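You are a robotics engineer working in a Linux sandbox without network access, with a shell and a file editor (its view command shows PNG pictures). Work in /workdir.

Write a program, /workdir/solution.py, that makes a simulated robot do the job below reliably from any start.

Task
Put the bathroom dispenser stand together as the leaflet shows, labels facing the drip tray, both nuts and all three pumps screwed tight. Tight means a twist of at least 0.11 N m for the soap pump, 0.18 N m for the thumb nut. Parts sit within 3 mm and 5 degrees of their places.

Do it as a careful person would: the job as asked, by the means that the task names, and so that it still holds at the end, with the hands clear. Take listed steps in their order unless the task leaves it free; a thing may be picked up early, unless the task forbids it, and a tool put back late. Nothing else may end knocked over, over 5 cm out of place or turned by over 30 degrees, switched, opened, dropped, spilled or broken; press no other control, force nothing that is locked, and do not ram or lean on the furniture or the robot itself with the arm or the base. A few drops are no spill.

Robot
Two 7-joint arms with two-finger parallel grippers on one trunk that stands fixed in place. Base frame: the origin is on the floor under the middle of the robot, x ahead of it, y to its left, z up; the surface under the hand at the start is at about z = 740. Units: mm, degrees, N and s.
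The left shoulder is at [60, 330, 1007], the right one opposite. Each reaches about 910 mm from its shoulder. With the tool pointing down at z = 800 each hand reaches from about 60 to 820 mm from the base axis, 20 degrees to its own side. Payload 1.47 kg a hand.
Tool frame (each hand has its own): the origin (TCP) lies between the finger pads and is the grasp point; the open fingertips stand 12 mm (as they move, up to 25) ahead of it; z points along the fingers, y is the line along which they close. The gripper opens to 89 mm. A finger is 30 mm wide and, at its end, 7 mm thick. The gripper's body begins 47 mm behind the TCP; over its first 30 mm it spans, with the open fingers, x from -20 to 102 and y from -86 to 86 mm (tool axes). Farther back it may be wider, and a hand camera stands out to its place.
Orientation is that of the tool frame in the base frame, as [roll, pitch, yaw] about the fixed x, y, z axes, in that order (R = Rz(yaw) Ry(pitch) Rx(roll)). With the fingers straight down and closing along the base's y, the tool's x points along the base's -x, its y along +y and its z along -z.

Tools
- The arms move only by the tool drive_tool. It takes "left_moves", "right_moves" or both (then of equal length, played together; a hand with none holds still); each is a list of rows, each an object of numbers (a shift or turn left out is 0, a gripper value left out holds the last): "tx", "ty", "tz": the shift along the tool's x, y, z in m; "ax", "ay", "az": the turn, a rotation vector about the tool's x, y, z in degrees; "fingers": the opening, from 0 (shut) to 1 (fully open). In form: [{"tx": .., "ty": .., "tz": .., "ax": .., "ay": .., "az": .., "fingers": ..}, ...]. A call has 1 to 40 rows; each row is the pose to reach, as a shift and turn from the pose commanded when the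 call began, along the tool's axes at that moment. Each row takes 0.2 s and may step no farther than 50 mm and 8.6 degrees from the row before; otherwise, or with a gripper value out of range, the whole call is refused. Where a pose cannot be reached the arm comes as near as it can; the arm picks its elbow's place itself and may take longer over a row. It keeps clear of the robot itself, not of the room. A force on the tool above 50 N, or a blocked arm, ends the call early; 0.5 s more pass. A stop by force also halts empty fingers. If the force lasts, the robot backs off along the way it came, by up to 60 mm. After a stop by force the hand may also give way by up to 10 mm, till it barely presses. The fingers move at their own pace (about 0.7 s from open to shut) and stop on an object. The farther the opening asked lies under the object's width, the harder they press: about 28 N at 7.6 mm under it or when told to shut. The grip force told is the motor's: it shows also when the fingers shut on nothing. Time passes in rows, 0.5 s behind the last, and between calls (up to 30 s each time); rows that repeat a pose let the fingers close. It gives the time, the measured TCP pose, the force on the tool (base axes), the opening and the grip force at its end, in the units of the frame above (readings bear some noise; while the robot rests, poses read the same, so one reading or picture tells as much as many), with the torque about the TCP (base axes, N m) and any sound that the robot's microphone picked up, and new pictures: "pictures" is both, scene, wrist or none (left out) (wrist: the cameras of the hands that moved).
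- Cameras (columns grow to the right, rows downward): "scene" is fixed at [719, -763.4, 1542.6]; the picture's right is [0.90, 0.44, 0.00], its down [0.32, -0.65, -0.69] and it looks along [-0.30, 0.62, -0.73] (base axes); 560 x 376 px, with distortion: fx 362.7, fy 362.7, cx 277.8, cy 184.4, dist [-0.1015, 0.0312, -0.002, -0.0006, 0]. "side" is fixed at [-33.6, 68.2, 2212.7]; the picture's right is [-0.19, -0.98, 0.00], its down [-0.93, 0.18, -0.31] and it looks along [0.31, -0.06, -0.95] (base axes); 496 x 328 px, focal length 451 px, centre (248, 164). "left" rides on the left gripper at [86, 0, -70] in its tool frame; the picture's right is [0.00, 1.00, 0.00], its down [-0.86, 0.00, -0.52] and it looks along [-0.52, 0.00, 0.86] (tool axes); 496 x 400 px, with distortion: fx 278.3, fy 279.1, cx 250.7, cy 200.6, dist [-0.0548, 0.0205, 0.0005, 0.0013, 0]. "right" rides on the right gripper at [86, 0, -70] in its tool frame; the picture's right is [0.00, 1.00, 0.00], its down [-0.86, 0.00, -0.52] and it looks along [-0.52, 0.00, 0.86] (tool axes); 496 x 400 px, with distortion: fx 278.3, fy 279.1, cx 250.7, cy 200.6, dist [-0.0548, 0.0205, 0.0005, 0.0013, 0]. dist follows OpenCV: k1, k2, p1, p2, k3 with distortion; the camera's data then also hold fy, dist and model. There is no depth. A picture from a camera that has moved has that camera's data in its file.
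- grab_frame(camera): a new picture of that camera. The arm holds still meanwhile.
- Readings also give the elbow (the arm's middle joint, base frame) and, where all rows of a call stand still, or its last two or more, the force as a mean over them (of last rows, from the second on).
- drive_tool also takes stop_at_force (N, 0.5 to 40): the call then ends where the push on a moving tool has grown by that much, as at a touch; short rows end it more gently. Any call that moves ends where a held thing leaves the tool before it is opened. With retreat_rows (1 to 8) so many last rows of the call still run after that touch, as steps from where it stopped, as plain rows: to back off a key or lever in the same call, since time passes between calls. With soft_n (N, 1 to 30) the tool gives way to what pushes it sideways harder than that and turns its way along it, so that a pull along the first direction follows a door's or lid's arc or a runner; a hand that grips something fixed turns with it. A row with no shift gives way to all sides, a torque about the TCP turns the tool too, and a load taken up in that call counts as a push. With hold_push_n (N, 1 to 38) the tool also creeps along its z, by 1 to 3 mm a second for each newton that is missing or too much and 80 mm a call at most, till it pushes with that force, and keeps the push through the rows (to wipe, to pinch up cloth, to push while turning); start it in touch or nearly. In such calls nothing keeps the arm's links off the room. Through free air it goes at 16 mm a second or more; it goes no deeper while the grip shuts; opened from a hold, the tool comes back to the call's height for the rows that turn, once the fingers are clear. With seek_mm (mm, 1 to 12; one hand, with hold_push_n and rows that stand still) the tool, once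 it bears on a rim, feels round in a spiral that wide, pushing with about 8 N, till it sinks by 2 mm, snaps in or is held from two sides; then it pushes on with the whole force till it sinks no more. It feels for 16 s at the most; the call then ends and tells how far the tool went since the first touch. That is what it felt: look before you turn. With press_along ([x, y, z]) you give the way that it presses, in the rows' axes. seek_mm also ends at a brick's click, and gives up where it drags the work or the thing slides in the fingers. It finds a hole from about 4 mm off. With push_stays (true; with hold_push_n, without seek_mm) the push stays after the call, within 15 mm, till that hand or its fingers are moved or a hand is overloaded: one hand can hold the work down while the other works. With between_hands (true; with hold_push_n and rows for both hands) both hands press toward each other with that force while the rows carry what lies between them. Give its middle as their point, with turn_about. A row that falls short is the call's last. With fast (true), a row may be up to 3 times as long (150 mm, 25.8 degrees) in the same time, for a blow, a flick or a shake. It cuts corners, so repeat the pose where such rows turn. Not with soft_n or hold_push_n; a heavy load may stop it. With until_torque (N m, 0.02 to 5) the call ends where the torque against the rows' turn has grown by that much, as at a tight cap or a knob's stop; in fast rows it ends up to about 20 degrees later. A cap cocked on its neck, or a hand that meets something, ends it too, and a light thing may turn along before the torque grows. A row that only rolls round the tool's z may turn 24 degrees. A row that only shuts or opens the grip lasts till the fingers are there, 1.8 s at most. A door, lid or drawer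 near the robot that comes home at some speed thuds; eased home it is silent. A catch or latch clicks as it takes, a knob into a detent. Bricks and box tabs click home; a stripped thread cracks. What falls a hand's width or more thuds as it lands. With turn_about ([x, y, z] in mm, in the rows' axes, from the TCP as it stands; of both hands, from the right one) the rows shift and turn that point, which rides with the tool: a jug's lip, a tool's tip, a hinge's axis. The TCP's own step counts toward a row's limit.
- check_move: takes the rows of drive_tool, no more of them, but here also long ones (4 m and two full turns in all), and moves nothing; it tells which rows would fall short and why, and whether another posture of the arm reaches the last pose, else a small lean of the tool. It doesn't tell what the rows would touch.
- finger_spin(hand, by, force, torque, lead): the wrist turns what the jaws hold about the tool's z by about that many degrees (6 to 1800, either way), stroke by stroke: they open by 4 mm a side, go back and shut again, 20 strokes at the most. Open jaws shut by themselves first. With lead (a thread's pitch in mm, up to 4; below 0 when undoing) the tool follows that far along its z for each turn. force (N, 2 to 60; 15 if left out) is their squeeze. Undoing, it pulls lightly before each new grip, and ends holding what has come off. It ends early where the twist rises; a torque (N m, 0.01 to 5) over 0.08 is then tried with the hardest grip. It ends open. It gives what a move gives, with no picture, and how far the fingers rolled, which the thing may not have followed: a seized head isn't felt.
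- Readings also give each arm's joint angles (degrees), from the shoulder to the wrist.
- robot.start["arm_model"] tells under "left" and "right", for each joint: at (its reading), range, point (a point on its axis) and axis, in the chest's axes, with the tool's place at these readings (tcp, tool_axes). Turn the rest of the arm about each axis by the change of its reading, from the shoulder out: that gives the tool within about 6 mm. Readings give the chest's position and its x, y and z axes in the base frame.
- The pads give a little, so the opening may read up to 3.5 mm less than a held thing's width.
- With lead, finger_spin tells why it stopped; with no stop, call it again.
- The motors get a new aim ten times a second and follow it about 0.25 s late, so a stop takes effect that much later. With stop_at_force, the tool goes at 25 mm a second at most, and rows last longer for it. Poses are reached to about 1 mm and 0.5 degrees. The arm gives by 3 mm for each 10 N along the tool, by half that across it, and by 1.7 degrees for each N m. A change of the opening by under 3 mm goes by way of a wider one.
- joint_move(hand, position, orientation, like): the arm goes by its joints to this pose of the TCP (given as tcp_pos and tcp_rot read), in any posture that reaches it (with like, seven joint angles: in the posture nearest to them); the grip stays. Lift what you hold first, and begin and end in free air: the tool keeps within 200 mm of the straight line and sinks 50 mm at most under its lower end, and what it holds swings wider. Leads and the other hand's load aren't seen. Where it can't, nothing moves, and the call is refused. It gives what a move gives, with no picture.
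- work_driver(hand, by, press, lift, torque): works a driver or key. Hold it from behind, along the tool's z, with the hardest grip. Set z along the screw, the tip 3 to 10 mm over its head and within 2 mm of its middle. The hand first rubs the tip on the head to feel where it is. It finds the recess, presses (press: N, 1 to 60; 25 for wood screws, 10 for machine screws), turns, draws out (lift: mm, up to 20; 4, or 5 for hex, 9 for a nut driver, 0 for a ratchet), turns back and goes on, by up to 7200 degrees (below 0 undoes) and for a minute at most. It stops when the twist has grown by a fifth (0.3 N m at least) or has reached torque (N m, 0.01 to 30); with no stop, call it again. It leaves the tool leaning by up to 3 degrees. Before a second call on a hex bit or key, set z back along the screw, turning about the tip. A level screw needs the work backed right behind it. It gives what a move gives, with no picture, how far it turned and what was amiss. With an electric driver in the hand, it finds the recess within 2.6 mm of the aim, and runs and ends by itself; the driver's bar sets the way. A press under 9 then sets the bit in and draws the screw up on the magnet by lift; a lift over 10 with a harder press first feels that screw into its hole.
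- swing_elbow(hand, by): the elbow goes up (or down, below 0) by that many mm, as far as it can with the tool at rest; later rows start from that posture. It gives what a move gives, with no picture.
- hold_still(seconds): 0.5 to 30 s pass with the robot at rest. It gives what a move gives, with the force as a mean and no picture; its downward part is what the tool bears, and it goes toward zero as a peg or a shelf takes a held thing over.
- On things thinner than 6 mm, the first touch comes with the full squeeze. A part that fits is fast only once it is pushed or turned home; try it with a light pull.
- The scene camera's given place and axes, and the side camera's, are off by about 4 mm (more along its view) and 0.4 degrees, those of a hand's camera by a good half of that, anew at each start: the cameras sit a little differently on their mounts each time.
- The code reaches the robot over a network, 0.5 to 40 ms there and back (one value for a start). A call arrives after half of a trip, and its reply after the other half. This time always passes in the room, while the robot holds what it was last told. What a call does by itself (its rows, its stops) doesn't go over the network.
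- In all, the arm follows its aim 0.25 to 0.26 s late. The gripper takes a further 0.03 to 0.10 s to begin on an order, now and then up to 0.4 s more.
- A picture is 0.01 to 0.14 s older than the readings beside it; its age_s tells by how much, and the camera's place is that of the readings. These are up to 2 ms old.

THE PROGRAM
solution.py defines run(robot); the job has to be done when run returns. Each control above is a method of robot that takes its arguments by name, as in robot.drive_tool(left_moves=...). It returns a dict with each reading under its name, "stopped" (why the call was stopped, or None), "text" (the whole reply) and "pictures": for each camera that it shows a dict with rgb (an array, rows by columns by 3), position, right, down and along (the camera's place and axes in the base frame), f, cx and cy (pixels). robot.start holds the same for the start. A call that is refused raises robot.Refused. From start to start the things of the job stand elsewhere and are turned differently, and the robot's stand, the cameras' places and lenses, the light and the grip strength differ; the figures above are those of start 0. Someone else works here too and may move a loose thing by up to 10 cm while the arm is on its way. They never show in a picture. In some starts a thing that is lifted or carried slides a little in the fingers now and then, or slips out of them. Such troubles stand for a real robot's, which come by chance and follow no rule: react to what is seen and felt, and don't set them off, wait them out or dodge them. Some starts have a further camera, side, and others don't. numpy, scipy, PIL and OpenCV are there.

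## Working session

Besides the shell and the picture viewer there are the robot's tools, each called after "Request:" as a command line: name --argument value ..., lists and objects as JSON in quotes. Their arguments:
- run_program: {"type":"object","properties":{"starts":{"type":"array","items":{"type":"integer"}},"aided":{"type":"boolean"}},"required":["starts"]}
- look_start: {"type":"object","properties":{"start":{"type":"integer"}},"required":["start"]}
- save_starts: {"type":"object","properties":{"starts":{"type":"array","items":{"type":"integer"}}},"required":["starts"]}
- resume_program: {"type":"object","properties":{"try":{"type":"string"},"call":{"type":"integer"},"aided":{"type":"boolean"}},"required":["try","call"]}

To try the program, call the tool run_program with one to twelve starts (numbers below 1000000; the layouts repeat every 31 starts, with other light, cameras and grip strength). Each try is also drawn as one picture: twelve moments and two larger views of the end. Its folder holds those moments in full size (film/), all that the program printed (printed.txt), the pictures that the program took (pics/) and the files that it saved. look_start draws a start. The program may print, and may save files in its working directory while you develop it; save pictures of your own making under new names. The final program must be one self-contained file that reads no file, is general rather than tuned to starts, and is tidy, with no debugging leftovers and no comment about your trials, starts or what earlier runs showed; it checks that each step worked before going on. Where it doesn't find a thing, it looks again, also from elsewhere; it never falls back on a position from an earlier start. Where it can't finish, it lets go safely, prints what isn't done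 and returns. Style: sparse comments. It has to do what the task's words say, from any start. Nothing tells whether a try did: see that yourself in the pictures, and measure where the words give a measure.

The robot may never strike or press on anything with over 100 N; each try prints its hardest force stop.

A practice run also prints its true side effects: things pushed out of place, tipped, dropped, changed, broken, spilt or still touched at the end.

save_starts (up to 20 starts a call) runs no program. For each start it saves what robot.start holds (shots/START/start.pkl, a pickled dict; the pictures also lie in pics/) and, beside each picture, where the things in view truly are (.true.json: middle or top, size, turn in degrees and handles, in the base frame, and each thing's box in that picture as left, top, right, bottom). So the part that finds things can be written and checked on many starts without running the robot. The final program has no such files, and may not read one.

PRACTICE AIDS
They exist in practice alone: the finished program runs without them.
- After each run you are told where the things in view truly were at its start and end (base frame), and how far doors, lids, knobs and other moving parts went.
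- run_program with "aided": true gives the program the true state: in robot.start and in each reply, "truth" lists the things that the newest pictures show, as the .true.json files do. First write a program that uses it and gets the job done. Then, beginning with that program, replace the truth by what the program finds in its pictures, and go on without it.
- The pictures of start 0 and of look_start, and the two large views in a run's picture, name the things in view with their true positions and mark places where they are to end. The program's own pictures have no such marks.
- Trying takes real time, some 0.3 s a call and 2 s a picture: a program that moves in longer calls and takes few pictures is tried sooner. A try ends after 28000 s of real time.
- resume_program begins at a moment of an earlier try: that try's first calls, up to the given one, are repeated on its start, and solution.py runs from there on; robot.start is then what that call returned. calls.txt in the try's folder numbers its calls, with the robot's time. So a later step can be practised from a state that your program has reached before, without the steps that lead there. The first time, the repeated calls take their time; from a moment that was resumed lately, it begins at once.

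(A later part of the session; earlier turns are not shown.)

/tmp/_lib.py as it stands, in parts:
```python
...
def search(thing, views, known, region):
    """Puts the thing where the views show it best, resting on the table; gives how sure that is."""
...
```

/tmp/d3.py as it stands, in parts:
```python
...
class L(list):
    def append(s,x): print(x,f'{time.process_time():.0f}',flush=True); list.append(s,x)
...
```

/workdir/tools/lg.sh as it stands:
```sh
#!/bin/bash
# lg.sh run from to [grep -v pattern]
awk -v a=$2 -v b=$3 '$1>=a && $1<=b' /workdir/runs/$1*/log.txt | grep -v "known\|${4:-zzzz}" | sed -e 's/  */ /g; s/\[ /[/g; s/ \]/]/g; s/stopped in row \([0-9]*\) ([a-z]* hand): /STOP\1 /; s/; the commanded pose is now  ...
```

```bash
cd /workdir; awk '/^[0-9]/{s=$1} /soap pump/{gsub(/[\[\],]/,""); if ($5>765) print s, $0}' view/ov.txt; W=170 tools/lg.sh 030_start39 175 330 "look\|confirm\|support\|evidence\|spot\| fit \|best_fit" | head -120
```

```text
4     soap pump 693.0 46.0 766.0 32.0 52.0 101.0 67.0 102 730.0 801.0
7     soap pump 531.0 -328.0 766.0 32.0 52.0 101.0 60.0 102 730.0 801.0
8     soap pump 639.0 -382.0 787.0 32.0 52.0 101.0 168.0 15 731.0 842.0
10     soap pump 534.0 -407.0 770.0 32.0 52.0 101.0 110.0 102 738.0 803.0
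12     soap pump 677.0 -321.0 771.0 32.0 52.0 101.0 65.0 102 733.0 809.0
15     soap pump 367.0 -36.0 770.0 32.0 52.0 101.0 21.0 102 730.0 810.0
16     soap pump 464.0 -438.0 770.0 32.0 52.0 101.0 -119.0 102 730.0 810.0
19     soap pump 691.0 -118.0 771.0 32.0 52.0 101.0 -143.0 102 733.0 809.0
20     soap pump 651.0 -491.0 766.0 32.0 52.0 101.0 -152.0 102 730.0 801.0
25     soap pump 538.0 -291.0 790.0 32.0 52.0 101.0 -54.0 180 740.0 841.0
 175 311.7 > l d1 [0 0 0 0 0 0] @[579.5 -17 872.9] q[13 38 28 84 -19 63 10] F[0.4 -0.3 -0.9] T[0.02, -0.03, -0.03] w45.4
 176 312.8 > l d3 [0.3 -0.2 -60 0 0 0] @[578.6 -17.5 930.5] q[14 35 28 79 -17 70 9] F[0.8 1 -1] T[-0.02, 0.0, 0.03] w45.4
 176 312.8 = put lock bar [578.6 -17 851] yaw-34.0 | true [576.0, -18.0, 906.0] 146.0 1 err[2.6 1 -55] 
 176 312.8 = bring lock bar [578.6 -17 851] yaw-34.0 | true [576.0, -18.0, 906.0] 146.0 1 err[2.6 1 -55] 
 176 312.8 make_sure lock bar [578.6 -17 851] yaw-34.0 | true [576.0, -18.0, 906.0] 146.0 1 err[2.6 1 -55] does not sit in its place
 178 316.3 > l d14 [-4.8 -58.5 -42.9 -25.2 -23.9 -91.8] @[608.3 33.8 975] q[5 37 19 70 19 80 77] F[-0.7 -0.3 -1] T[-0.04, 0.0, -0.01] w0.2
 179 316.3 settle_upright 0.57 lock bar [579.3 -17 851.2] yaw-34.3 | true [579.0, -17.0, 851.0] 146.0 0 err[0.3 0 0.2]
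 179 316.3 in_seat True 
 179 316.3 = make_sure lock bar [579.3 -17 851.2] yaw-34.3 | true [579.0, -17.0, 851.0] 146.0 0 err[0.3 0 0.2] 
 179 316.3 = install lock bar [579.3 -17 851] yaw-34.3 | true [579.0, -17.0, 851.0] 146.0 0 err[0.3 0 0] 
 179 316.3 fasten
 179 316.3 bring thumb nut [622.6 166.1 748.7] yaw-0.0 | true [623.0, 165.0, 749.0] 158.0 0 err[-0.4 1.1 -0.3]
 179 316.3 = plan_step thumb nut [622.6 166.1 748.7] yaw-0.0 | true [623.0, 165.0, 749.0] 158.0 0 err[-0.4 1.1 -0.3] 
 180 320.3 > l d6 [171.9 -53.3 50.5 0 30.9 0] @[621.7 164.8 843] q[9 30 8 97 -5 53 80] F[0.4 0.2 -0.4] T[0.03, 0.0, -0.01] w40.2
 181 320.3 take thumb nut [622.9 165.5 748.7] yaw0.0 | true [623.0, 165.0, 749.0] 158.0 0 err[-0.1 0.5 -0.3] pick(left w26.3 at[0 0 29.3] z[0 0 -1] lift[0 0 45])
 182 323.8 > l d3 [-0.5 0.5 70 0 0 0] {f6} @[621.7 165.6 773] q[10 37 7 99 -6 45 80] F[-0.4 1.1 -0.6] T[-0.01, 0.03, 0.0] w40.2
 183 324.6 > l d1 [0.5 1.1 3.7 0 0 0] {f6} @[623.2 165.1 769.4] q[10 37 7 99 -6 44 80] F[-0.1 -0.1 -0.7] T[0.02, -0.02, 0.01] w40.2
 184 325.5 > l d1 [0 0 0 0 0 0] @[623.1 165.1 768.9] q[10 37 7 99 -6 44 80] F[-0.4 -0.5 0.2] T[0.02, 0.0, 0.03] w26.6
 185 327.8 > l d2 [0 0 -45 0 0 0] {f14} @[622.5 165.4 815.6] q[10 33 8 98 -5 50 80] F[0.2 -0.7 0.6] T[0.03, -0.03, 0.01] w26.6
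 185 327.8 = take thumb nut [622.3 165.8 795.4] yaw0.0 tilt0.1 | true [623.0, 165.0, 749.0] 158.0 0 err[-0.7 0.8 46.4] 
 185 327.8 put thumb nut [622.3 165.8 795.4] yaw0.0 tilt0.1 | true [623.0, 165.0, 749.0] 158.0 0 err[-0.7 0.8 46.4] grasp([0 0 29.3] z[0.0, 0.0, -1.0]) place([398 103.1 7
 186 331.2 > l d14 [-166.9 -164.7 1.3 0 0 60] @[397.7 103.9 815.3] q[14 4 19 141 -2 36 35] F[1 0.4 -0.2] T[-0.01, 0.0, 0.01] w26.6
 187 331.2 = in_hand True thumb nut [398.7 103.9 796.1] yaw-60.1 tilt2.9 | true [398.0, 104.0, 795.0] 97.0 0 err[0.7 -0.1 1.1] [1.6 0 -1.4] 
 188 332.0 > l d1 [-0.1 0 3.4 0 -3.2 0] @[398.2 103.8 811.5] q[14 6 19 139 0 38 33] F[-0.3 -0.2 -0.1] T[-0.01, 0.0, -0.02] w26.6
 188 332.0 lower 4 False
 189 335.1 > l d13 [2.9 0 50.5 0 0 0] {f6} @[397.5 103.3 769] q[15 12 18 140 -4 31 35] F[0.2 0 0.9] T[0.0, -0.02, 0.01] w26.6 STOP13  changed by as much as was asked; the
 189 335.1 = lower True 
 190 336.1 > l d1 [0 0 0 0 0 0] @[397.2 103.4 768.8] q[15 12 18 140 -4 32 36] F[0 0.5 -0.1] T[0.01, -0.02, 0.02] w35.1
 191 337.3 > l d3 [-3.5 0.1 -59.9 0 0 0] @[395.3 101.8 830.6] q[14 3 19 138 1 42 32] F[-0.4 0.3 0.1] T[-0.02, 0.0, -0.03] w35.1
 191 337.3 = put thumb nut [398 103.1 748.7] yaw-60.0 | true [398.0, 104.0, 795.0] 97.0 0 err[0 -0.9 -46.3] 
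 192 337.3 = plan_step thumb nut [396.8 103 748.7] yaw-60.0 | true [396.0, 103.0, 749.0] 98.0 0 err[0.8 0 -0.3] 
 193 341.6 > l d16 [-116.6 -456 -315.6 -1.1 3.2 -40.1] @[300.1 557.9 1152.6] q[-20 -28 -16 111 -8 95 5] F[0.4 -0.5 -0.3] T[0.01, -0.02, 0.01] w0.0
 194 346.3 > r d21 [-351.9 -570.2 305.7 0 0 -100] @[396.7 102.3 842.3] q[19 28 37 108 -21 51 6] F[-0.6 0.8 0.2] T[0.0, -0.06, 0.04] w39.9
 195 346.3 take thumb nut [396.5 102.9 748.7] yaw-60.0 | true [396.0, 103.0, 749.0] 98.0 0 err[0.5 -0.1 -0.3] pick(right w26.3 at[0 0 29.3] z[0 0 -1] lift[0 0 45])
 196 349.8 > r d3 [-0.2 -0.3 70 0 0 0] {f6} @[397.2 103.1 772.7] q[23 35 32 109 -26 43 10] F[0 0.8 -1.4] T[-0.01, 0.03, 0.02] w39.9
 197 350.6 > r d1 [-0.5 -0.5 3.4 0 0 0] {f6} @[396.5 102.5 768.5] q[23 36 32 109 -27 42 10] F[-0.5 -0.3 0.1] T[-0.03, 0.02, -0.01] w39.9
 198 351.5 > r d1 [0 0 0 0 0 0] @[396.5 102.4 768.4] q[23 36 32 109 -27 42 10] F[-0.3 -0.6 0.1] T[-0.03, 0.02, 0.01] w26.9
 199 353.8 > r d2 [0 0 -45 0 0 0] {f14} @[396.8 101.4 814.1] q[21 30 34 109 -23 48 7] F[-0.4 0.3 -0.3] T[0.01, -0.06, -0.02] w26.9
 199 353.8 = take thumb nut [396.8 101.9 794.4] yaw-60.0 tilt0.1 | true [396.0, 103.0, 749.0] 98.0 0 err[0.8 -1.1 45.4] 
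 199 353.8 put thumb nut [396.8 101.9 794.4] yaw-60.0 tilt0.1 | true [396.0, 103.0, 749.0] 98.0 0 err[0.8 -1.1 45.4] grasp([0 0 29.3] z[0.0, 0.0, -1.0]) place([683.1 -87.
 200 357.2 > r d13 [-21.1 343.8 -121.1 0 0 64] @[682.7 -89.1 933.6] q[11 45 19 60 -14 78 31] F[-0.2 -0.1 -0.4] T[0.02, 0.0, 0.01] w26.9
 201 357.2 = in_hand True thumb nut [684.7 -89.3 915.2] yaw-123.9 tilt3.4 | true [683.0, -89.0, 914.0] 34.0 1 err[1.7 -0.3 1.2] [2.4 0 -2.3] 
 201 357.2 = check_stand 
 202 358.1 > r d1 [-0.9 0 3.4 0 -3.2 0] @[681.8 -88.4 932.1] q[11 49 19 52 -13 83 30] F[0 -0.6 0.2] T[-0.01, 0.01, -0.01] w26.9
 202 358.1 lower 2.50 False
 203 360.1 > r d2 [2.1 0 36.9 0 0 0] {f6} @[682.1 -89.2 896.2] q[11 49 19 58 -13 78 30] F[-0.8 0.4 -0.1] T[0.0, 0.01, 0.03] w26.9
 204 360.9 > r d1 [0 -1.4 -0.4 0 0 0] {f6} @[682.6 -87.9 896] q[11 49 19 57 -13 78 31] F[0.4 -0.5 -0.5] T[0.03, 0.0, 0.02] w26.9
 205 361.6 > r d1 [-0.3 -0.3 -0.4 0 0 0] {f6} @[682.2 -86.8 897.2] q[11 49 19 57 -13 78 31] F[-0.7 0.5 0.3] T[0.02, 0.01, -0.01] w26.9
 206 362.3 > r d1 [0.5 1.8 2.8 0 0 0] {f6} @[682.8 -89 894.6] q[11 49 19 58 -13 77 30] F[0.6 0.2 -0.9] T[-0.01, -0.04, 0.01] w26.9
 207 363.1 > r d1 [-0.5 -1.2 0 0 0 0] {f6} @[682.5 -87.2 894] q[11 50 19 57 -13 78 31] F[0.6 1.1 0.2] T[-0.02, -0.02, -0.01] w26.9
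 208 364.2 > r d3 [0.6 0 10.3 0 0 0] {f6} @[683.5 -87.2 890.1] q[11 50 18 58 -13 77 31] F[0.3 0.7 0.1] T[0.07, -0.04, -0.01] w26.4 STOP3  changed by as much as was asked;
 208 364.2 = lower True 
 209 365.2 > r d1 [0 0 0 0 0 0] @[682.7 -87.7 890.2] q[11 49 18 58 -13 77 31] F[0.4 -0.2 0.1] T[-0.02, 0.04, 0.02] w34.8
 210 366.5 > r d3 [-3.1 -0.3 -59.9 0 0 0] @[684.1 -86.3 951.3] q[13 50 18 46 -12 88 30] F[0 0.3 0.4] T[-0.04, 0.0, -0.03] w34.8
 210 366.5 = put thumb nut [683.1 -87.4 872.2] yaw-124.0 | true [683.0, -89.0, 914.0] 34.0 1 err[0.1 1.6 -41.8] 
 210 366.5 = bring thumb nut [683.1 -87.4 872.2] yaw-124.0 | true [683.0, -89.0, 914.0] 34.0 1 err[0.1 1.6 -41.8] cpu3
 210 366.5 make_sure thumb nut [683.1 -87.4 872.2] yaw-124.0 | true [683.0, -89.0, 914.0] 34.0 1 err[0.1 1.6 -41.8] did not stay on its thread
 212 369.7 > r d13 [1.2 58.8 -47.4 25 -22.2 83] @[682.3 -145.3 996.6] q[-3 32 14 74 24 71 91] F[-0.1 -0.2 0] T[0.02, 0.04, 0.0] w0.0
 213 369.7 settle_upright 0.59 thumb nut [683.4 -87.5 871] yaw-124.0 | true [683.0, -87.0, 871.0] 35.0 0 err[0.4 -0.5 0]
 213 369.7 in_seat True 
 213 369.7 = make_sure thumb nut [683.4 -87.5 871] yaw-124.0 | true [683.0, -87.0, 871.0] 35.0 0 err[0.4 -0.5 0] 
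 213 369.7 screw thumb nut [683.4 -87.5 871] yaw-124.0 | true [683.0, -87.0, 871.0] 35.0 0 err[0.4 -0.5 0]
 214 377.4 > r d34 [-19.7 -0.3 81.8 27.9 21.9 100.9] @[682.5 -87.2 937.4] q[-1 51 45 57 -34 83 -131] F[0.1 -0.5 0] T[0.01, 0.04, 0.06] w38.3
 215 379.7 > r d2 [0 0.1 46 0 0 0] {f6} @[682.9 -87.9 889.9] q[-3 53 44 63 -35 77 -129] F[0.3 0.1 1.1] T[0.04, 0.0, 0.01] w38.3
 216 380.6 > r d1 [-0.3 0.5 2.9 0 0 0] {f6} @[683.4 -86.9 887.5] q[-3 53 44 63 -35 76 -129] F[-0.3 0 0] T[0.0, -0.01, -0.02] w38.3
 217 381.7 > r d1 [0 0 0 0 0 0] @[683.3 -87.1 887.6] q[-3 53 44 63 -35 76 -129] F[-0.7 -1.9 -0.4] T[-0.02, 0.01, 0.03] w26.4
 218 385.2 > r d13 [0 0 0 0 0 290] {'hp': 4, 'ut': 0.13} @[683.1 -86.8 886.6] q[26 46 -8 64 6 71 142] F[-0.6 -1.5 4] T[-0.04, 0.05, 0.01] w26.4
 219 386.2 > r d1 [0 0 0 0 0 0] @[683 -86.7 884.7] q[26 46 -8 65 6 70 142] F[0.5 0.5 0.5] T[-0.03, -0.01, 0.0] w38.3
 220 386.9 > r d1 [0.4 -0.7 -2.3 0 -0.1 0.5] @[684.4 -87.4 886.5] q[26 46 -8 64 6 71 142] F[-0.1 0.5 0.1] T[-0.03, 0.01, -0.02] w38.3
 221 390.0 > r d13 [0 0 0 0 0 -290.2] {'ut': 0.3} @[683.7 -88.5 886.6] q[-2 51 41 64 -32 75 -130] F[0.1 0.3 0] T[0.0, 0.0, 0.02] w38.3
 222 390.8 > r d1 [0.4 0.6 -0.3 0 0 0] {f6} @[683.7 -88.4 886.6] q[-2 51 41 64 -32 75 -130] F[0.2 0.3 0.2] T[-0.01, 0.03, 0.04] w38.3
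 223 391.5 > r d1 [0.4 0.6 -0.3 0 0 0] {f6} @[683.2 -87.1 887.6] q[-2 51 41 64 -32 75 -130] F[0.3 -0.8 0.7] T[0.01, 0.01, 0.01] w38.3
 224 392.6 > r d1 [0 0 0 0 0 0] @[683.3 -87 887.7] q[-1 51 41 64 -32 75 -130] F[1 0.9 -0.6] T[0.02, 0.05, -0.01] w26.9
 225 396.1 > r d13 [0 0 0 0 0 290] {'hp': 4, 'ut': 0.13} @[682.9 -86.6 886.5] q[28 45 -11 65 8 70 142] F[-1.8 -0.3 4] T[0.08, 0.08, 0.0] w26.9
 226 397.1 > r d1 [0 0 0 0 0 0] @[683.3 -87.2 883.9] q[28 45 -11 66 8 70 141] F[1 -0.3 0] T[-0.01, 0.0, 0.03] w37.5
 227 397.8 > r d1 [0.2 -0.2 -3.1 -0.1 0.2 0.4] @[683.1 -87.5 887.1] q[28 46 -11 64 9 71 142] F[-0.4 -0.2 0.6] T[0.0, 0.0, -0.01] w37.5
 228 401.1 > r d13 [0 0 0 0 0 -290.5] {'ut': 0.3} @[683.6 -87.6 887.2] q[1 50 36 63 -28 75 -132] F[1.3 0.9 -0.1] T[-0.01, -0.02, -0.01] w37.5
 229 402.0 > r d1 [0 0 0 0 0 0] @[683.3 -87.1 887.2] q[1 50 36 63 -28 75 -132] F[0.2 0.4 0.5] T[0.03, -0.02, 0.01] w26.4
 230 405.5 > r d13 [0 0 0 0 0 290] {'hp': 4, 'ut': 0.13} @[682.9 -86.8 885.7] q[30 46 -15 64 12 71 140] F[-2.8 1.7 3.2] T[-0.07, 0.01, 0.03] w26.6
 231 406.5 > r d1 [0 0 0 0 0 0] @[683.1 -87.1 883.6] q[30 46 -15 65 12 70 140] F[0.2 0.1 -0.6] T[-0.02, 0.01, 0.0] w37.5
 232 407.2 > r d1 [0.2 -0.4 -3.4 0.1 0 0] @[683.7 -88.1 887.9] q[30 46 -15 64 11 71 140] F[-0.1 -0.8 -0.8] T[-0.01, 0.02, 0.01] w37.5
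 233 410.3 > r d13 [0 0 0 0 0 -290.2] {'ut': 0.3} @[684.1 -87.8 886.1] q[2 50 34 64 -26 73 -133] F[-0.1 0.1 -0.5] T[0.02, 0.03, -0.01] w37.5
 234 411.2 > r d1 [0 0 0 0 0 0] @[684.3 -87.4 885.4] q[3 50 33 63 -26 74 -134] F[-0.7 -0.1 0.9] T[0.02, 0.01, 0.01] w26.3
 235 414.8 > r d13 [0 0 0 0 0 290] {'hp': 4, 'ut': 0.13} @[683.5 -86.1 884.1] q[32 47 -17 64 13 71 139] F[-3.3 1 3.2] T[0.19, 0.18, -0.01] w26.3
 236 416.1 > r d1 [0 0 0 0 0 0] @[683.5 -86.2 884.1] q[32 46 -17 64 13 71 139] F[0.1 0.2 -0.9] T[0.03, -0.02, -0.02] w38.4
 237 416.9 > r d1 [1.1 -0.6 -2.9 0.1 0.1 -0.2] @[683.4 -89.7 884] q[32 46 -18 65 13 70 138] F[-0.5 -0.2 0.1] T[-0.02, -0.01, 0.0] w38.4
 238 420.0 > r d13 [0 0 0 0 0 -289.9] {'ut': 0.3} @[684.1 -88.7 883.8] q[3 49 32 64 -25 73 -134] F[-0.6 0.2 0.3] T[-0.01, -0.02, 0.0] w38.4
 239 420.7 > r d1 [1 1 -3.2 0 0 0] {f6} @[683.5 -87.5 887.4] q[3 49 32 64 -25 73 -134] F[-0.2 0.3 0.2] T[0.03, 0.0, 0.03] w38.4
 240 421.7 > r d1 [0 0 0 0 0 0] @[683.5 -87.1 887.4] q[3 49 32 64 -25 73 -134] F[0.1 1 0.6] T[-0.01, 0.02, 0.01] w26.8
 241 425.2 > r d13 [0 0 0 0 0 290] {'hp': 4, 'ut': 0.13} @[683.4 -86.5 886.3] q[32 47 -18 64 14 72 138] F[-2.8 0.3 4] T[0.04, 0.14, 0.04] w26.8
 242 426.5 > r d1 [0 0 0 0 0 0] @[683.4 -86.5 886.2] q[32 47 -18 64 14 72 138] F[-0.5 0.2 0.8] T[0.01, 0.01, 0.02] w37.9
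 243 427.3 > r d1 [0.8 -0.5 -0.8 0 -0.4 -0.1] @[683.6 -88.7 884.8] q[32 46 -18 65 14 70 138] F[0.1 0.5 -1.1] T[0.05, -0.02, -0.03] w37.9
 244 430.4 > r d13 [0 0 0 0 0 -289.7] {'ut': 0.3} @[683.5 -88.3 884.1] q[3 49 31 65 -24 72 -134] F[0.3 -0.3 0.3] T[-0.01, 0.0, -0.02] w37.9
 245 431.1 > r d1 [0.3 0.8 -2.9 0 0 0] {f6} @[682.8 -87.6 886.4] q[3 48 31 65 -24 72 -134] F[-0.3 0.3 0.3] T[0.0, 0.02, -0.03] w37.9
 246 432.1 > r d1 [0 0 0 0 0 0] @[683 -87.4 886.5] q[3 48 31 65 -24 72 -134] F[0.5 0.4 0.2] T[0.05, -0.02, -0.01] w26.6
 247 435.6 > r d13 [0 0 0 0 0 290] {'hp': 4, 'ut': 0.13} @[683.2 -87 885.5] q[33 46 -19 65 15 71 138] F[-3.1 0.4 4.6] T[-0.03, 0.08, 0.0] w26.6
 248 436.9 > r d1 [0 0 0 0 0 0] @[683.2 -87.1 885.4] q[33 46 -19 65 15 71 138] F[0.3 -0.7 -0.1] T[-0.01, -0.01, 0.0] w37.7
 249 437.7 > r d1 [0.2 -0.3 -1.6 0 0.2 -0.1] @[682.8 -88 884.3] q[33 46 -19 66 14 70 138] F[0 -0.2 -0.3] T[-0.01, 0.05, 0.01] w37.7
 250 440.9 > r d13 [0 0 0 0 0 -290.1] {'ut': 0.3} @[682.9 -87.8 884.4] q[4 49 31 65 -24 72 -134] F[0.9 -0.4 0] T[0.0, 0.02, -0.04] w37.7
 251 442.0 > r d1 [0 0 0 0 0 0] @[682.9 -87 884.2] q[4 49 31 65 -24 72 -134] F[-1.3 2.2 0.3] T[0.17, -0.04, 0.04] w26.2
 252 445.6 > r d13 [0 0 0 0 0 290] {'hp': 4, 'ut': 0.13} @[682.9 -87.3 883.5] q[33 46 -20 65 15 70 138] F[-3.4 0.4 3.7] T[-0.01, 0.12, 0.0] w26.2
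 253 446.9 > r d1 [0 0 0 0 0 0] @[682.9 -87.4 883.5] q[33 46 -20 65 15 70 138] F[0.4 0.4 -0.6] T[0.02, -0.01, 0.01] w37.5
 254 447.6 > r d1 [-0.2 -0.4 -3.5 -0.1 0.1 0] @[683.3 -88.3 883.4] q[33 46 -20 65 15 71 137] F[0.5 0.3 -0.3] T[-0.02, 0.01, -0.01] w37.5
 255 450.8 > r d13 [0 0 0 0 0 -289.5] {'ut': 0.3} @[683.3 -87.5 884] q[4 49 30 64 -24 73 -134] F[0 0.2 -0.7] T[-0.05, 0.02, 0.01] w37.5
 256 451.7 > r d1 [0 0 0 0 0 0] @[683.3 -87.3 884.1] q[4 49 30 64 -24 73 -134] F[0 1.5 1.2] T[0.02, 0.0, 0.07] w26.8
 257 453.9 > r d13 [0 0 0 0 0 290] {'hp': 4, 'ut': 0.13} @[683.8 -86.9 883.1] q[18 46 6 64 -4 70 -2] F[2.1 3.3 0.3] T[0.03, -0.04, -0.06] w26.5 STOP8 the torque grew by t
 257 453.9 tighten
 258 455.1 > r d3 [0 0 0 0 0 3.5] @[683.4 -87.1 883.1] q[18 45 5 65 -4 70 1] F[2.9 1.2 0.8] T[0.02, -0.09, 0.06] w26.5
 259 456.2 > r d3 [0 0 0 0 0 3.5] @[683.5 -87.1 883.1] q[19 46 5 64 -4 71 4] F[0.4 0.6 -0.1] T[0.1, 0.03, 0.0] w26.5
 260 457.3 > r d3 [0 0 0 0 0 3.5] @[683.5 -87.2 883.1] q[19 46 4 64 -3 70 8] F[3.1 1.2 0.1] T[-0.05, -0.06, 0.09] w26.5
 261 458.4 > r d3 [0 0 0 0 0 3.5] @[683.4 -87.3 883.1] q[19 45 4 65 -3 70 11] F[1.5 0.9 -0.8] T[-0.05, -0.08, 0.13] w26.5
 262 459.6 > r d3 [0 0 0 0 0 3.5] @[683.3 -87.3 883.1] q[20 45 3 65 -2 70 14] F[2.4 1.4 0] T[0.1, -0.07, 0.1] w26.5
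 263 461.5 > r d3 [0 0 0 0 0 3.5] @[683.3 -87.3 883.1] q[20 46 2 64 -2 71 17] F[2 0.6 0.5] T[-0.17, -0.1, 0.12] w26.5
 264 462.6 > r d3 [0 0 0 0 0 3.5] @[683.3 -87.3 883.1] q[20 46 2 64 -1 71 20] F[0.3 -0.1 0.3] T[0.03, 0.02, 0.2] w26.5
 265 463.7 > r d3 [0 0 0 0 0 3.5] @[683.3 -87.4 883.1] q[20 46 1 64 -1 70 24] F[0.5 0.5 -0.1] T[0.03, 0.08, 0.17] w26.5
 266 464.9 > r d3 [0 0 0 0 0 3.5] @[682.7 -87.1 883.4] q[21 46 0 64 0 70 27] F[-0.1 -0.5 0.9] T[-0.03, -0.03, 0.23] w26.5
 267 466.0 > r d3 [0 0 0 0 0 3.5] @[682.8 -87.1 883.5] q[21 46 0 64 0 70 30] F[-0.1 0 0.8] T[0.01, 0.06, 0.22] w26.5
 268 467.1 > r d3 [0 0 0 0 0 3.5] @[682.8 -87 883.6] q[22 46 -1 64 1 70 34] F[-1.2 -1.4 -0.1] T[0.17, 0.0, 0.16] w26.6
 269 468.2 > r d3 [0 0 0 0 0 3.5] @[682.9 -87 883.7] q[22 46 -1 64 1 70 37] F[-1.1 -1.6 0.8] T[0.06, 0.05, 0.18] w26.6
 270 469.4 > r d3 [0 0 0 0 0 3.5] @[682.9 -87.1 883.8] q[22 45 -2 65 2 70 40] F[0.2 -0.1 -0.6] T[-0.05, 0.03, 0.17] w26.6
```

```bash
cd /workdir; W=150 tools/lg.sh 030_start39 271 510 "look\|confirm\|support\|evidence\|spot\| fit \|best_fit\|d1 \[0 0 0 0 0 0\]\|0 0 -2[0-9][0-9]\|d1 .*{f6}\|= fasten\|install" | grep -v "r d1 \[" | sed -e 's/q\[[^]]*\]//' | head -130
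```

```text
 271 470.5 > r d3 [0 0 0 0 0 3.5] @[682.5 -87 883.8]  F[1.5 2.6 -0.3] T[0.01, 0.04, 0.05] w26.6
 271 470.5 = tighten False 
 274 475.3 > r d9 [0 0 0 0 0 -189.4] {'ut': 0.3} @[683.1 -87.1 886.9]  F[-0.7 0.7 0.1] T[0.03, 0.01, 0.01] w37.7
 276 477.0 > r d13 [0 0 0 0 0 290] {'hp': 4, 'ut': 0.13} @[683 -87.1 885.7]  F[0.4 0.8 0.6] T[0.0, -0.02, -0.12] w26.8 STOP2 
 276 477.0 tighten
 277 478.1 > r d3 [0 0 0 0 0 3.5] @[683 -87.1 885.7]  F[-1.2 -0.5 1.7] T[0.1, 0.01, 0.21] w26.8
 278 479.2 > r d3 [0 0 0 0 0 3.5] @[683 -87.1 885.6]  F[1.5 1.5 0.9] T[-0.06, 0.0, 0.16] w26.8
 279 480.4 > r d3 [0 0 0 0 0 3.5] @[682.4 -86.9 885.6]  F[1.3 1.6 -0.2] T[0.11, -0.09, 0.03] w26.8
 280 481.5 > r d3 [0 0 0 0 0 3.5] @[682.1 -86.6 885.5]  F[0.6 1.2 -0.1] T[-0.03, 0.03, 0.06] w26.2
 281 482.6 > r d3 [0 0 0 0 0 3.5] @[682.6 -86.8 885.5]  F[2 0.7 0.9] T[-0.01, -0.09, 0.14] w26.0
 282 483.8 > r d3 [0 0 0 0 0 3.5] @[682.6 -86.8 885.5]  F[0.5 1.1 0.1] T[-0.13, 0.01, 0.22] w26.2
 283 484.9 > r d3 [0 0 0 0 0 3.5] @[682.6 -86.8 885.5]  F[0.4 0 -1] T[-0.03, 0.13, 0.22] w26.2
 284 486.0 > r d3 [0 0 0 0 0 3.5] @[682.4 -86.5 885.5]  F[-0.5 0.2 0.1] T[-0.06, 0.14, 0.15] w26.7
 285 487.1 > r d3 [0 0 0 0 0 3.5] @[682.7 -87.2 885.5]  F[-2.3 -0.5 1.1] T[-0.02, 0.08, 0.13] w26.7
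 286 488.3 > r d3 [0 0 0 0 0 3.5] @[682.8 -87.2 885.4]  F[0.7 0.3 -0.6] T[-0.02, 0.01, 0.15] w26.7
 287 489.4 > r d3 [0 0 0 0 0 3.5] @[682.8 -87.2 885.4]  F[0.1 -0.2 0.5] T[0.03, -0.05, 0.13] w26.7
 288 490.5 > r d3 [0 0 0 0 0 3.5] @[682.9 -87.3 885.4]  F[-1 -0.9 1.6] T[0.02, 0.02, 0.07] w26.7
 289 491.7 > r d3 [0 0 0 0 0 3.5] @[682.6 -86.8 885.4]  F[-1.2 -1.9 0] T[-0.05, 0.06, 0.03] w26.4
 290 492.8 > r d3 [0 0 0 0 0 3.5] @[682.4 -86.2 885.4]  F[-1.5 0.4 0.7] T[-0.02, 0.02, 0.22] w26.4
 290 492.8 = tighten False 
 293 495.6 > r d3 [0 0 0 0 0 -50.6] {'ut': 0.3} @[683.6 -87.8 888]  F[-0.2 -0.5 0.3] T[-0.05, 0.02, -0.01] w37.4
 295 497.3 > r d13 [0 0 0 0 0 290] {'hp': 4, 'ut': 0.13} @[684.4 -87.5 888]  F[2.6 1.7 0.3] T[0.11, -0.07, -0.09] w27.0 STOP2
 295 497.3 tighten
 296 498.4 > r d3 [0 0 0 0 0 3.5] @[683.9 -87.4 887.9]  F[0 1.4 0.1] T[0.07, -0.04, 0.17] w27.0
 297 499.6 > r d3 [0 0 0 0 0 3.5] @[683.9 -87.5 887.9]  F[1.5 1.8 -0.6] T[-0.02, -0.05, 0.2] w27.0
 298 501.4 > r d3 [0 0 0 0 0 3.5] @[683.7 -87.5 887.7]  F[-1.7 -1 -0.4] T[0.14, -0.02, 0.11] w27.0
 299 502.6 > r d3 [0 0 0 0 0 3.5] @[683.7 -87.6 887.8]  F[0.5 0.9 -1.4] T[-0.02, 0.04, 0.06] w27.0
 300 503.7 > r d3 [0 0 0 0 0 3.5] @[683.9 -87.8 887.9]  F[0.3 -0.5 -0.9] T[0.1, 0.0, 0.03] w26.5
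 301 504.9 > r d3 [0 0 0 0 0 3.5] @[683.9 -87.9 888]  F[1.3 0.9 -1.7] T[0.08, -0.02, 0.17] w26.1
 302 506.0 > r d3 [0 0 0 0 0 3.5] @[683.9 -87.9 888.1]  F[-0.7 -1.6 -0.4] T[0.01, 0.05, 0.24] w26.5
 303 507.1 > r d3 [0 0 0 0 0 3.5] @[683.7 -87.8 888.2]  F[-1.1 -0.1 -0.6] T[-0.02, 0.1, 0.22] w26.9
 304 508.2 > r d3 [0 0 0 0 0 3.5] @[684 -88.4 888.4]  F[-2.5 -2.4 -0.3] T[-0.01, 0.07, 0.16] w26.9
 305 509.4 > r d3 [0 0 0 0 0 3.5] @[683.9 -88.5 888.5]  F[1.1 -2.4 -2.7] T[-0.03, -0.05, 0.18] w26.9
 306 510.5 > r d3 [0 0 0 0 0 3.5] @[683.9 -88.6 888.6]  F[-1.6 -3 -0.1] T[-0.06, 0.06, 0.17] w26.9
 307 511.6 > r d3 [0 0 0 0 0 3.5] @[683.7 -88.6 888.7]  F[-2.7 -3.5 -0.8] T[-0.1, 0.04, 0.14] w26.9
 308 512.8 > r d3 [0 0 0 0 0 3.5] @[683.6 -88.4 888.5]  F[-2.6 -1.8 0.2] T[-0.07, 0.08, 0.12] w26.4
 309 513.9 > r d3 [0 0 0 0 0 3.5] @[683.4 -88 888.5]  F[-2 -1.6 -1.2] T[-0.08, 0.13, 0.13] w26.4
 309 513.9 = tighten False 
 312 517.5 > r d3 [0 0 0 0 0 -50.4] {'ut': 0.3} @[681.7 -87.1 885.8]  F[0.1 -0.6 0] T[-0.01, 0.01, 0.0] w37.5
 315 519.9 > r d13 [0 0 0 0 0 290] {'hp': 4, 'ut': 0.13} @[683.6 -87.5 887.6]  F[-0.8 -0.9 0.8] T[-0.02, 0.08, -0.07] w27.1 S
 315 519.9 tighten
 316 521.0 > r d3 [0 0 0 0 0 3.5] @[684.2 -87.7 887.6]  F[-2.4 -1.8 -0.3] T[-0.08, 0.06, 0.2] w27.1
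 317 522.1 > r d3 [0 0 0 0 0 3.5] @[684.2 -87.9 887.6]  F[-1.3 -1.1 1.2] T[0.12, 0.01, 0.13] w27.1
 318 523.3 > r d3 [0 0 0 0 0 3.5] @[684.1 -88 887.6]  F[0.3 -0.2 -0.4] T[0.1, -0.06, 0.09] w27.1
 319 524.4 > r d3 [0 0 0 0 0 3.5] @[683.6 -87.7 887.6]  F[0 -1.6 0.4] T[-0.06, -0.06, 0.12] w27.1
 320 525.5 > r d3 [0 0 0 0 0 3.5] @[683.6 -87.7 887.8]  F[-1.5 -2 1.2] T[0.03, 0.03, -0.01] w26.4
 321 526.6 > r d3 [0 0 0 0 0 3.5] @[684.1 -88 887.7]  F[-2.1 -2.4 0.5] T[0.07, 0.03, 0.1] w25.9
 322 527.8 > r d3 [0 0 0 0 0 3.5] @[683.7 -87.9 887.7]  F[-1.3 -3.5 0.5] T[-0.05, 0.13, 0.25] w26.7
 323 528.9 > r d3 [0 0 0 0 0 3.5] @[683.7 -87.9 887.7]  F[-2.4 -3.3 -0.2] T[-0.01, -0.04, 0.29] w27.0
 324 530.0 > r d3 [0 0 0 0 0 3.5] @[683.7 -88 887.7]  F[-2 -3.1 0.1] T[-0.02, 0.06, 0.24] w27.0
 325 531.2 > r d3 [0 0 0 0 0 3.5] @[683.9 -88.1 887.7]  F[-3.2 -4.1 1.2] T[0.0, 0.02, 0.23] w27.0
 326 532.3 > r d3 [0 0 0 0 0 3.5] @[683.4 -87.8 887.7]  F[-1.5 -2.9 -0.4] T[-0.08, 0.08, 0.17] w27.0
 327 533.4 > r d3 [0 0 0 0 0 3.5] @[683.5 -87.8 887.7]  F[-2.3 -2.3 0] T[-0.06, 0.03, 0.14] w27.0
 328 534.6 > r d3 [0 0 0 0 0 3.5] @[683.5 -88.2 887.8]  F[-1.4 -2.4 -0.3] T[-0.07, 0.0, 0.12] w27.0
 329 535.7 > r d3 [0 0 0 0 0 3.5] @[683.4 -87.7 887.8]  F[-2.1 -1.7 0.8] T[0.0, -0.06, 0.04] w26.5
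 329 535.7 = tighten False 
 332 538.5 > r d3 [0 0 0 0 0 -50.4] {'ut': 0.3} @[683.1 -87.8 886.4]  F[0.3 -0.8 -0.5] T[0.01, -0.03, -0.01] w37.8
 334 540.2 > r d13 [0 0 0 0 0 290] {'hp': 4, 'ut': 0.13} @[683.9 -87.6 886.3]  F[2.2 1.5 0.6] T[0.04, -0.03, -0.06] w26.8 STO
 334 540.2 tighten
 335 541.3 > r d3 [0 0 0 0 0 3.5] @[683.2 -87.5 886.2]  F[1 1.7 -1] T[0.1, -0.07, 0.27] w26.8
 336 542.4 > r d3 [0 0 0 0 0 3.5] @[683 -87.4 886.3]  F[-0.4 2.9 0.5] T[0.09, -0.03, 0.23] w26.8
 337 543.6 > r d3 [0 0 0 0 0 3.5] @[683.2 -87.5 886.2]  F[-0.7 0.1 1.6] T[0.07, -0.02, 0.14] w26.8
 338 544.7 > r d3 [0 0 0 0 0 3.5] @[683.3 -87.6 886.2]  F[-0.3 1.3 -0.5] T[-0.03, -0.02, 0.14] w26.8
 339 545.8 > r d3 [0 0 0 0 0 3.5] @[682.8 -87.2 886.2]  F[0.7 1.1 0.7] T[-0.03, 0.02, 0.07] w26.4
 340 547.0 > r d3 [0 0 0 0 0 3.5] @[682.9 -87.2 886.2]  F[1.3 1 0.6] T[-0.06, -0.02, 0.12] w26.4
 341 548.1 > r d3 [0 0 0 0 0 3.5] @[682.8 -87.1 886.2]  F[-0.3 0.7 -0.2] T[-0.04, -0.07, 0.18] w26.2
 342 549.2 > r d3 [0 0 0 0 0 3.5] @[683 -87.2 886.1]  F[-0.3 0.4 0.4] T[0.02, -0.02, 0.28] w26.7
 343 550.3 > r d3 [0 0 0 0 0 3.5] @[683 -87.2 886.1]  F[-0.8 -0.5 0.4] T[0.02, 0.03, 0.19] w26.8
 344 551.5 > r d3 [0 0 0 0 0 3.5] @[682.9 -87.1 886.1]  F[-1.1 -0.4 -0.5] T[0.07, -0.08, 0.22] w26.8
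 345 552.6 > r d3 [0 0 0 0 0 3.5] @[683.2 -87.4 886]  F[-0.3 -0.7 1.2] T[0.01, 0.07, 0.12] w26.8
 346 553.7 > r d3 [0 0 0 0 0 3.5] @[683.4 -87.9 885.8]  F[0 -2.2 0.2] T[-0.1, 0.12, 0.09] w26.8
 347 554.9 > r d3 [0 0 0 0 0 3.5] @[683.1 -87.4 885.8]  F[-0.6 -2 0.8] T[-0.05, 0.01, 0.08] w26.8
 348 556.0 > r d3 [0 0 0 0 0 3.5] @[682.9 -87 885.8]  F[-1.6 -1.7 -0.4] T[-0.09, 0.05, 0.06] w26.3
 348 556.0 = tighten False 
 351 559.6 > r d3 [0 0 0 0 0 -49.9] {'ut': 0.3} @[683.6 -87.5 887.7]  F[-0.3 -0.3 0.5] T[0.01, 0.0, 0.02] w37.7
 353 561.4 > r d13 [0 0 0 0 0 290] {'hp': 4, 'ut': 0.13} @[683.9 -87.7 887.5]  F[0.6 0.8 -0.2] T[-0.04, -0.05, -0.09] w26.8 S
 353 561.4 tighten
 354 562.5 > r d3 [0 0 0 0 0 3.5] @[683.9 -87.8 887.5]  F[-0.4 -0.1 0.6] T[-0.04, -0.03, 0.19] w26.8
 355 563.6 > r d3 [0 0 0 0 0 3.5] @[683.9 -87.8 887.5]  F[0.8 -0.4 0.6] T[-0.12, 0.02, 0.19] w26.8
 356 564.8 > r d3 [0 0 0 0 0 3.5] @[683.8 -87.9 887.5]  F[-0.9 -0.7 1.1] T[-0.02, 0.07, 0.11] w26.8
 357 565.9 > r d3 [0 0 0 0 0 3.5] @[683.5 -87.7 887.5]  F[0.5 -2.7 0.1] T[0.11, -0.06, 0.07] w26.8
 358 567.0 > r d3 [0 0 0 0 0 3.5] @[683.2 -87.6 887.3]  F[-3 -1.9 -0.3] T[-0.01, 0.01, 0.0] w26.8
 359 568.1 > r d3 [0 0 0 0 0 3.5] @[683.1 -87.6 887.3]  F[-2.2 -1.4 0.6] T[0.0, 0.04, 0.04] w26.5
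 360 569.3 > r d3 [0 0 0 0 0 3.5] @[682.9 -87.3 887.3]  F[-2.1 -2.1 0] T[0.0, 0.08, 0.19] w26.2
 361 570.4 > r d3 [0 0 0 0 0 3.5] @[683.2 -87.7 887.3]  F[-0.4 -1.8 0.5] T[0.01, 0.08, 0.26] w26.5
 362 571.5 > r d3 [0 0 0 0 0 3.5] @[683 -87.6 887.2]  F[0.2 0.1 0.6] T[0.03, -0.1, 0.23] w26.7
 363 572.7 > r d3 [0 0 0 0 0 3.5] @[683 -87.6 887.2]  F[0.7 0.6 0.2] T[0.0, -0.09, 0.23] w26.7
 364 573.8 > r d3 [0 0 0 0 0 3.5] @[683.3 -88 887.2]  F[0.5 1.8 0.3] T[0.05, -0.08, 0.18] w26.7
 365 574.9 > r d3 [0 0 0 0 0 3.5] @[683.5 -88.1 887.3]  F[-0.4 0.1 -0.1] T[-0.01, -0.01, 0.18] w26.7
 366 576.0 > r d3 [0 0 0 0 0 3.5] @[683.1 -87.5 887.5]  F[-0.1 0.5 0.2] T[0.04, -0.05, 0.09] w26.7
 367 577.2 > r d3 [0 0 0 0 0 3.5] @[683.1 -87.6 887.5]  F[0.1 0 0.1] T[-0.01, -0.06, 0.05] w26.3
 367 577.2 = tighten False 
 370 580.0 > r d3 [0 0 0 0 0 -49.9] {'ut': 0.3} @[683.7 -88.2 886.2]  F[-0.6 0.3 0.5] T[-0.02, 0.0, 0.0] w37.7
 372 581.7 > r d13 [0 0 0 0 0 290] {'hp': 4, 'ut': 0.13} @[684 -87.8 885.9]  F[0.2 0.8 -0.9] T[0.0, 0.02, -0.07] w26.8 STOP2 
 372 581.7 tighten
 373 582.8 > r d3 [0 0 0 0 0 3.5] @[684.2 -88 885.9]  F[0.9 1.2 0.2] T[0.03, -0.01, 0.27] w27.0
 374 583.9 > r d3 [0 0 0 0 0 3.5] @[684.3 -88.1 885.8]  F[1.7 0.4 0.2] T[-0.12, 0.05, 0.18] w27.0
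 375 585.0 > r d3 [0 0 0 0 0 3.5] @[684.1 -88.2 885.8]  F[0.6 -2.6 -0.7] T[0.06, -0.08, 0.2] w27.0
 376 586.2 > r d3 [0 0 0 0 0 3.5] @[684.2 -88.3 885.8]  F[1.1 0.8 0.1] T[-0.03, -0.04, 0.16] w27.0
 377 587.3 > r d3 [0 0 0 0 0 3.5] @[684.4 -88.2 885.9]  F[-0.2 -1.3 1.6] T[-0.03, 0.08, 0.08] w27.0
 378 588.4 > r d3 [0 0 0 0 0 3.5] @[684.3 -88.2 885.8]  F[-0.8 0.2 1] T[-0.07, 0.05, -0.06] w26.4
 379 589.6 > r d3 [0 0 0 0 0 3.5] @[684.5 -88.4 885.9]  F[-1.2 -2.2 0.8] T[0.04, 0.05, 0.09] w26.0
 380 590.7 > r d3 [0 0 0 0 0 3.5] @[683.9 -87.9 885.9]  F[0.1 -3.2 0.4] T[-0.04, 0.09, 0.22] w26.5
 381 592.6 > r d3 [0 0 0 0 0 3.5] @[683.5 -87.9 886.1]  F[-2.6 0 -0.5] T[0.08, -0.14, 0.15] w26.5
 382 593.7 > r d3 [0 0 0 0 0 3.5] @[683.9 -88.4 886.2]  F[-3.8 -1.8 -0.7] T[0.01, 0.08, 0.2] w26.8
 383 594.8 > r d3 [0 0 0 0 0 3.5] @[684.3 -89.1 886.2]  F[-3.7 -1.4 0.6] T[-0.03, 0.12, 0.21] w26.8
 384 596.0 > r d3 [0 0 0 0 0 3.5] @[684.8 -89.8 886.2]  F[-2.1 -2.1 0.2] T[-0.1, 0.02, 0.2] w26.8
 385 597.1 > r d3 [0 0 0 0 0 3.5] @[684.7 -90.1 886.4]  F[-3.8 -4.2 -0.1] T[-0.01, -0.04, 0.16] w26.8
 386 598.2 > r d3 [0 0 0 0 0 3.5] @[684.5 -90 886.5]  F[-3.2 -3.2 -0.5] T[-0.06, -0.02, 0.1] w26.8
 386 598.2 = tighten False 
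 389 602.2 > r d3 [0 0 0 0 0 -49.6] {'ut': 0.3} @[683.2 -85.4 887.7]  F[0.2 0.6 0.8] T[-0.02, -0.04, -0.04] w37.2
 393 605.4 > r d13 [0 0 0 0 0 290] {'hp': 4, 'ut': 0.13} @[683.9 -87.3 886.8]  F[-0.3 0.7 -0.3] T[-0.11, 0.06, -0.06] w26.4 S
 393 605.4 tighten
 394 606.5 > r d3 [0 0 0 0 0 3.5] @[683.7 -87.3 886.8]  F[-0.4 -0.4 0.4] T[0.13, -0.04, 0.22] w26.7
 395 607.6 > r d3 [0 0 0 0 0 3.5] @[683.6 -87.4 886.8]  F[1.1 -1.2 0.6] T[0.0, -0.08, 0.12] w26.7
 396 608.7 > r d3 [0 0 0 0 0 3.5] @[683.7 -87.5 886.8]  F[-1.4 0.1 1.4] T[-0.12, 0.06, 0.17] w26.7
 397 609.9 > r d3 [0 0 0 0 0 3.5] @[683.7 -87.6 886.7]  F[-0.3 0.8 -0.4] T[0.08, -0.05, 0.15] w26.7
 398 611.0 > r d3 [0 0 0 0 0 3.5] @[683.7 -87.5 886.7]  F[-3 -2.3 0.8] T[-0.01, 0.03, 0.11] w26.7
 399 612.1 > r d3 [0 0 0 0 0 3.5] @[683.9 -87.9 886.5]  F[-0.3 -2.4 0.3] T[-0.19, 0.05, -0.02] w26.2
 400 613.3 > r d3 [0 0 0 0 0 3.5] @[684 -88 886.5]  F[-1.5 -3.9 0.9] T[-0.07, 0.02, 0.14] w26.1
 401 614.4 > r d3 [0 0 0 0 0 3.5] @[683.6 -87.9 886.4]  F[0.8 -2.8 0.5] T[-0.11, 0.12, 0.21] w26.5
 402 615.5 > r d3 [0 0 0 0 0 3.5] @[683.6 -87.8 886.4]  F[-0.3 -2.3 0.7] T[-0.14, 0.04, 0.29] w26.5
 403 616.6 > r d3 [0 0 0 0 0 3.5] @[683.3 -87.5 886.3]  F[-2.3 -2.9 1.1] T[-0.01, -0.09, 0.17] w26.8
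 404 617.8 > r d3 [0 0 0 0 0 3.5] @[683.2 -87.4 886.3]  F[-1 -2.4 -0.4] T[-0.01, -0.03, 0.18] w26.8
 405 618.9 > r d3 [0 0 0 0 0 3.5] @[682.9 -87.1 886.4]  F[-1.7 -0.9 0.1] T[-0.01, -0.05, 0.2] w26.8
 406 620.0 > r d3 [0 0 0 0 0 3.5] @[683 -87.4 886.4]  F[0.5 -0.6 0.5] T[0.03, -0.09, 0.11] w26.8
 407 621.2 > r d3 [0 0 0 0 0 3.5] @[682.9 -87.1 886.4]  F[-2.1 -1.6 0.1] T[-0.02, -0.05, 0.07] w26.8
 407 621.2 = tighten False 
 410 624.6 > r d3 [0 0 0 0 0 -50.2] {'ut': 0.3} @[683 -87.2 886.5]  F[-0.2 0.3 0.3] T[0.01, -0.04, -0.02] w37.5
 412 626.3 > r d13 [0 0 0 0 0 290] {'hp': 4, 'ut': 0.13} @[683.1 -87 886.2]  F[1.1 1.4 -0.6] T[-0.02, 0.01, -0.07] w26.3 STOP
```

```bash
cd /workdir; grep -l finger_spin runs/*/calls.txt | head; ls runs | wc -l; for r in $(grep -l finger_spin runs/*/calls.txt | head -3); do d=$(dirname $r); echo $d; grep -n finger_spin $r | head -5; grep -i "spin" $d/log.txt $d/printed.txt 2>/dev/null | head -12 | cut -c1-420; done
```

```text
runs/012_start29/calls.txt
runs/013_start29/calls.txt
runs/014_start29/calls.txt
runs/015_start29/calls.txt
runs/016_start29/calls.txt
runs/017_start29/calls.txt
61
runs/012_start29
181:181 261.1 s finger_spin
183:183 288.8 s finger_spin
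185:185 351.9 s finger_spin
187:187 404.8 s finger_spin
runs/012_start29/printed.txt:261.1 r spin [ 512.4 -227.3  892. ]  q[  8   4   4 125   0  51   8] F[-0.8  0.9 -1.1] T[0.0, 0.01, 0.0] w40.5 g0.0  fingers rolled: 360.0 strokes: 4
runs/012_start29/printed.txt:288.8 r spin [ 512.6 -227.2  890.9]  q[  8   4   5 125   0  50   8] F[ 0.   0.4 -0.1] T[-0.02, -0.02, 0.03] w40.5 g0.0  fingers rolled: 360.0 strokes: 4
runs/012_start29/printed.txt:351.9 r spin [ 513.  -226.8  886.6]  q[ 12   4   0 126   0  49 148] F[-0.3 -0.3  0.4] T[0.01, 0.0, -0.01] w40.5 g0.1  fingers rolled: 1040.0 strokes: 7
runs/012_start29/printed.txt:404.8 r spin [ 512.6 -227.3  885.7]  q[  6   4   7 126   0  49 -16] F[ 0.3 -0.7 -0.3] T[0.0, 0.02, 0.0] w39.6 g0.1 the twist at the wrist rose to the torque asked for fingers rolled: 544.0 strokes: 6 stopped: the twist at the wrist rose to the torque asked for
runs/013_start29
181:181 261.1 s finger_spin
183:183 289.3 s finger_spin
185:185 352.4 s finger_spin
187:187 397.6 s finger_spin
runs/014_start29
181:181 261.1 s finger_spin
183:183 289.3 s finger_spin
185:185 352.4 s finger_spin
187:187 397.6 s finger_spin
```

```bash
cd /workdir; cat > tools/tight.py <<'E'
import re,glob,sys
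for f in sorted(sum([glob.glob(f'/workdir/runs/{p}/log.txt') for p in sys.argv[1:]],[])):
    seq=None; out=[]
    for line in open(f):
        t=line.split()
        if len(t)==3 and t[2]=='tighten': seq=[]; w=None
        elif seq is not None and '= tighten' in line:
            out.append(('N' if w and w<29 else 'P')+('+' if 'True' in line else '-')+' '.join('%d'%round(100*x) for x in seq)); seq=None
        elif seq is not None:
            m=re.search(r'T\[([^\]]*)\] w([\d.]+)',line)
            if m: seq.append(float(m.group(1).split(',')[2])); w=float(m.group(2))
    print(f.split('/')[-2], len(out))
    for o in out[:int(9)]: print('   ',o)
E
python3 tools/tight.py '030_*' '028_*' '027_*' '026_*' | cut -c1-100
```

```text
027_start62 2
    N+14 20 22 11 13 13 17 28 20 30 28
    P+-2 2 21 22
027_start65 1
    P+-1 0 16 20 13 22 38
027_start68 2
    P+1 4 22 17 19 31
    P+1 7 18 15 19 20 39
027_start75 0
028_start105 3
    N+3 7 10 8 14 19 21 23 36
    N+19 20 33 29
    P+-1 2 18 20 20 33
028_start112 10
    N+24 32 34
    N-8 5 5 17 9 24 29 27 29 14 23 25 13 6
    N-22 17 11 11 21 21 24 21 14 19 13 16 8 15
    N-18 9 4 6 14 25 27 25 17 25 19 16 13 9
    N-18 21 19 8 16 19 23 27 27 13 8 21 16 9
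    N-29 14 12 12 8 15 25 27 24 23 21 15 17 13
    N+30 24 24 20 17 10 29 30
    P+-1 -1 18 17 24 29
    P+-3 0 19 18 18 28
028_start121 5
    N+8 -1 7 13 15 8 21 25 25 32
    N+15 8 24 28 29
    P+-2 4 17 12 16 33
    P+1 6 19 16 22 32
    P+-1 4 21 14 18 19 35
028_start94 6
    N+35 28
    N-14 18 18 20 17 14 23 24 25 15 17 16 16 19
    N+20 30 30
    P+-4 1 20 25
    P+2 2 15 17 19 27
    P+2 4 15 18 24 26
030_start33 9
    N-10 4 22 19 23 26 19 17 23 11 5 6 20 24
    N-25 31 16 18 19 15 8 10 17 26 16 26 19 20
    N-25 22 24 26 12 14 12 5 20 28 26 19 18 17
    N+28 22 19 14 22 17 8 0 14 37 22
    N-4 8 11 8 9 11 28 27 26 15 19 16 21 24
    N+13 15 22 -3 15 32 26
    P+-1 2 12 17 15 26 39
    P+0 6 15 17 20 21 49
    P+-1 -1 19 16 19 42
030_start39 42
    N-6 0 9 13 10 12 20 17 23 22 16 18 17 5
    N-21 16 3 6 14 22 22 15 13 15 13 7 3 22
    N-17 20 11 6 3 17 24 22 16 18 17 14 12 13
    N-20 13 9 12 -1 10 25 29 24 23 17 14 12 4
    N-27 23 14 14 7 12 18 28 19 22 12 9 8 6
    N-19 19 11 7 0 4 19 26 23 23 18 18 9 5
    N-27 18 20 16 8 -6 9 22 15 20 21 20 16 10
    N-22 12 17 15 11 -2 14 21 29 17 18 20 11 7
    N-29 14 18 14 12 0 9 20 30 14 22 10 12 7
030_start41 5
    N+5 17 9 21 13 4 6 22 27 26 26 30 35
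    N+4 6 10 7 18 12 21 15 26 18 43
    P+0 2 19 20 24
    P+0 -5 19 19 31
    P+1 2 25 23
030_start74 30
    N-0 3 12 12 15 21 20 30 21 15 17 15 9 11
    N-17 28 20 15 18 16 12 9 9 18 24 20 14 24
    N+24 12 19 20 11 17 5 21 33 28
    N-6 11 10 13 8 7 20 23 26 25 17 16 18 16
    N-13 15 21 30 24 20 19 20 11 14 5 22 28 19
    N-17 14 12 20 21 18 21 21 14 10 10 8 24 20
    N-21 2 12 7 22 26 22 21 24 11 15 3 14 30
    N-10 20 18 14 21 16 18 16 16 3 14 17 30 17
    N-14 15 25 24 21 17 24 16 19 14 7 12 18 30
```

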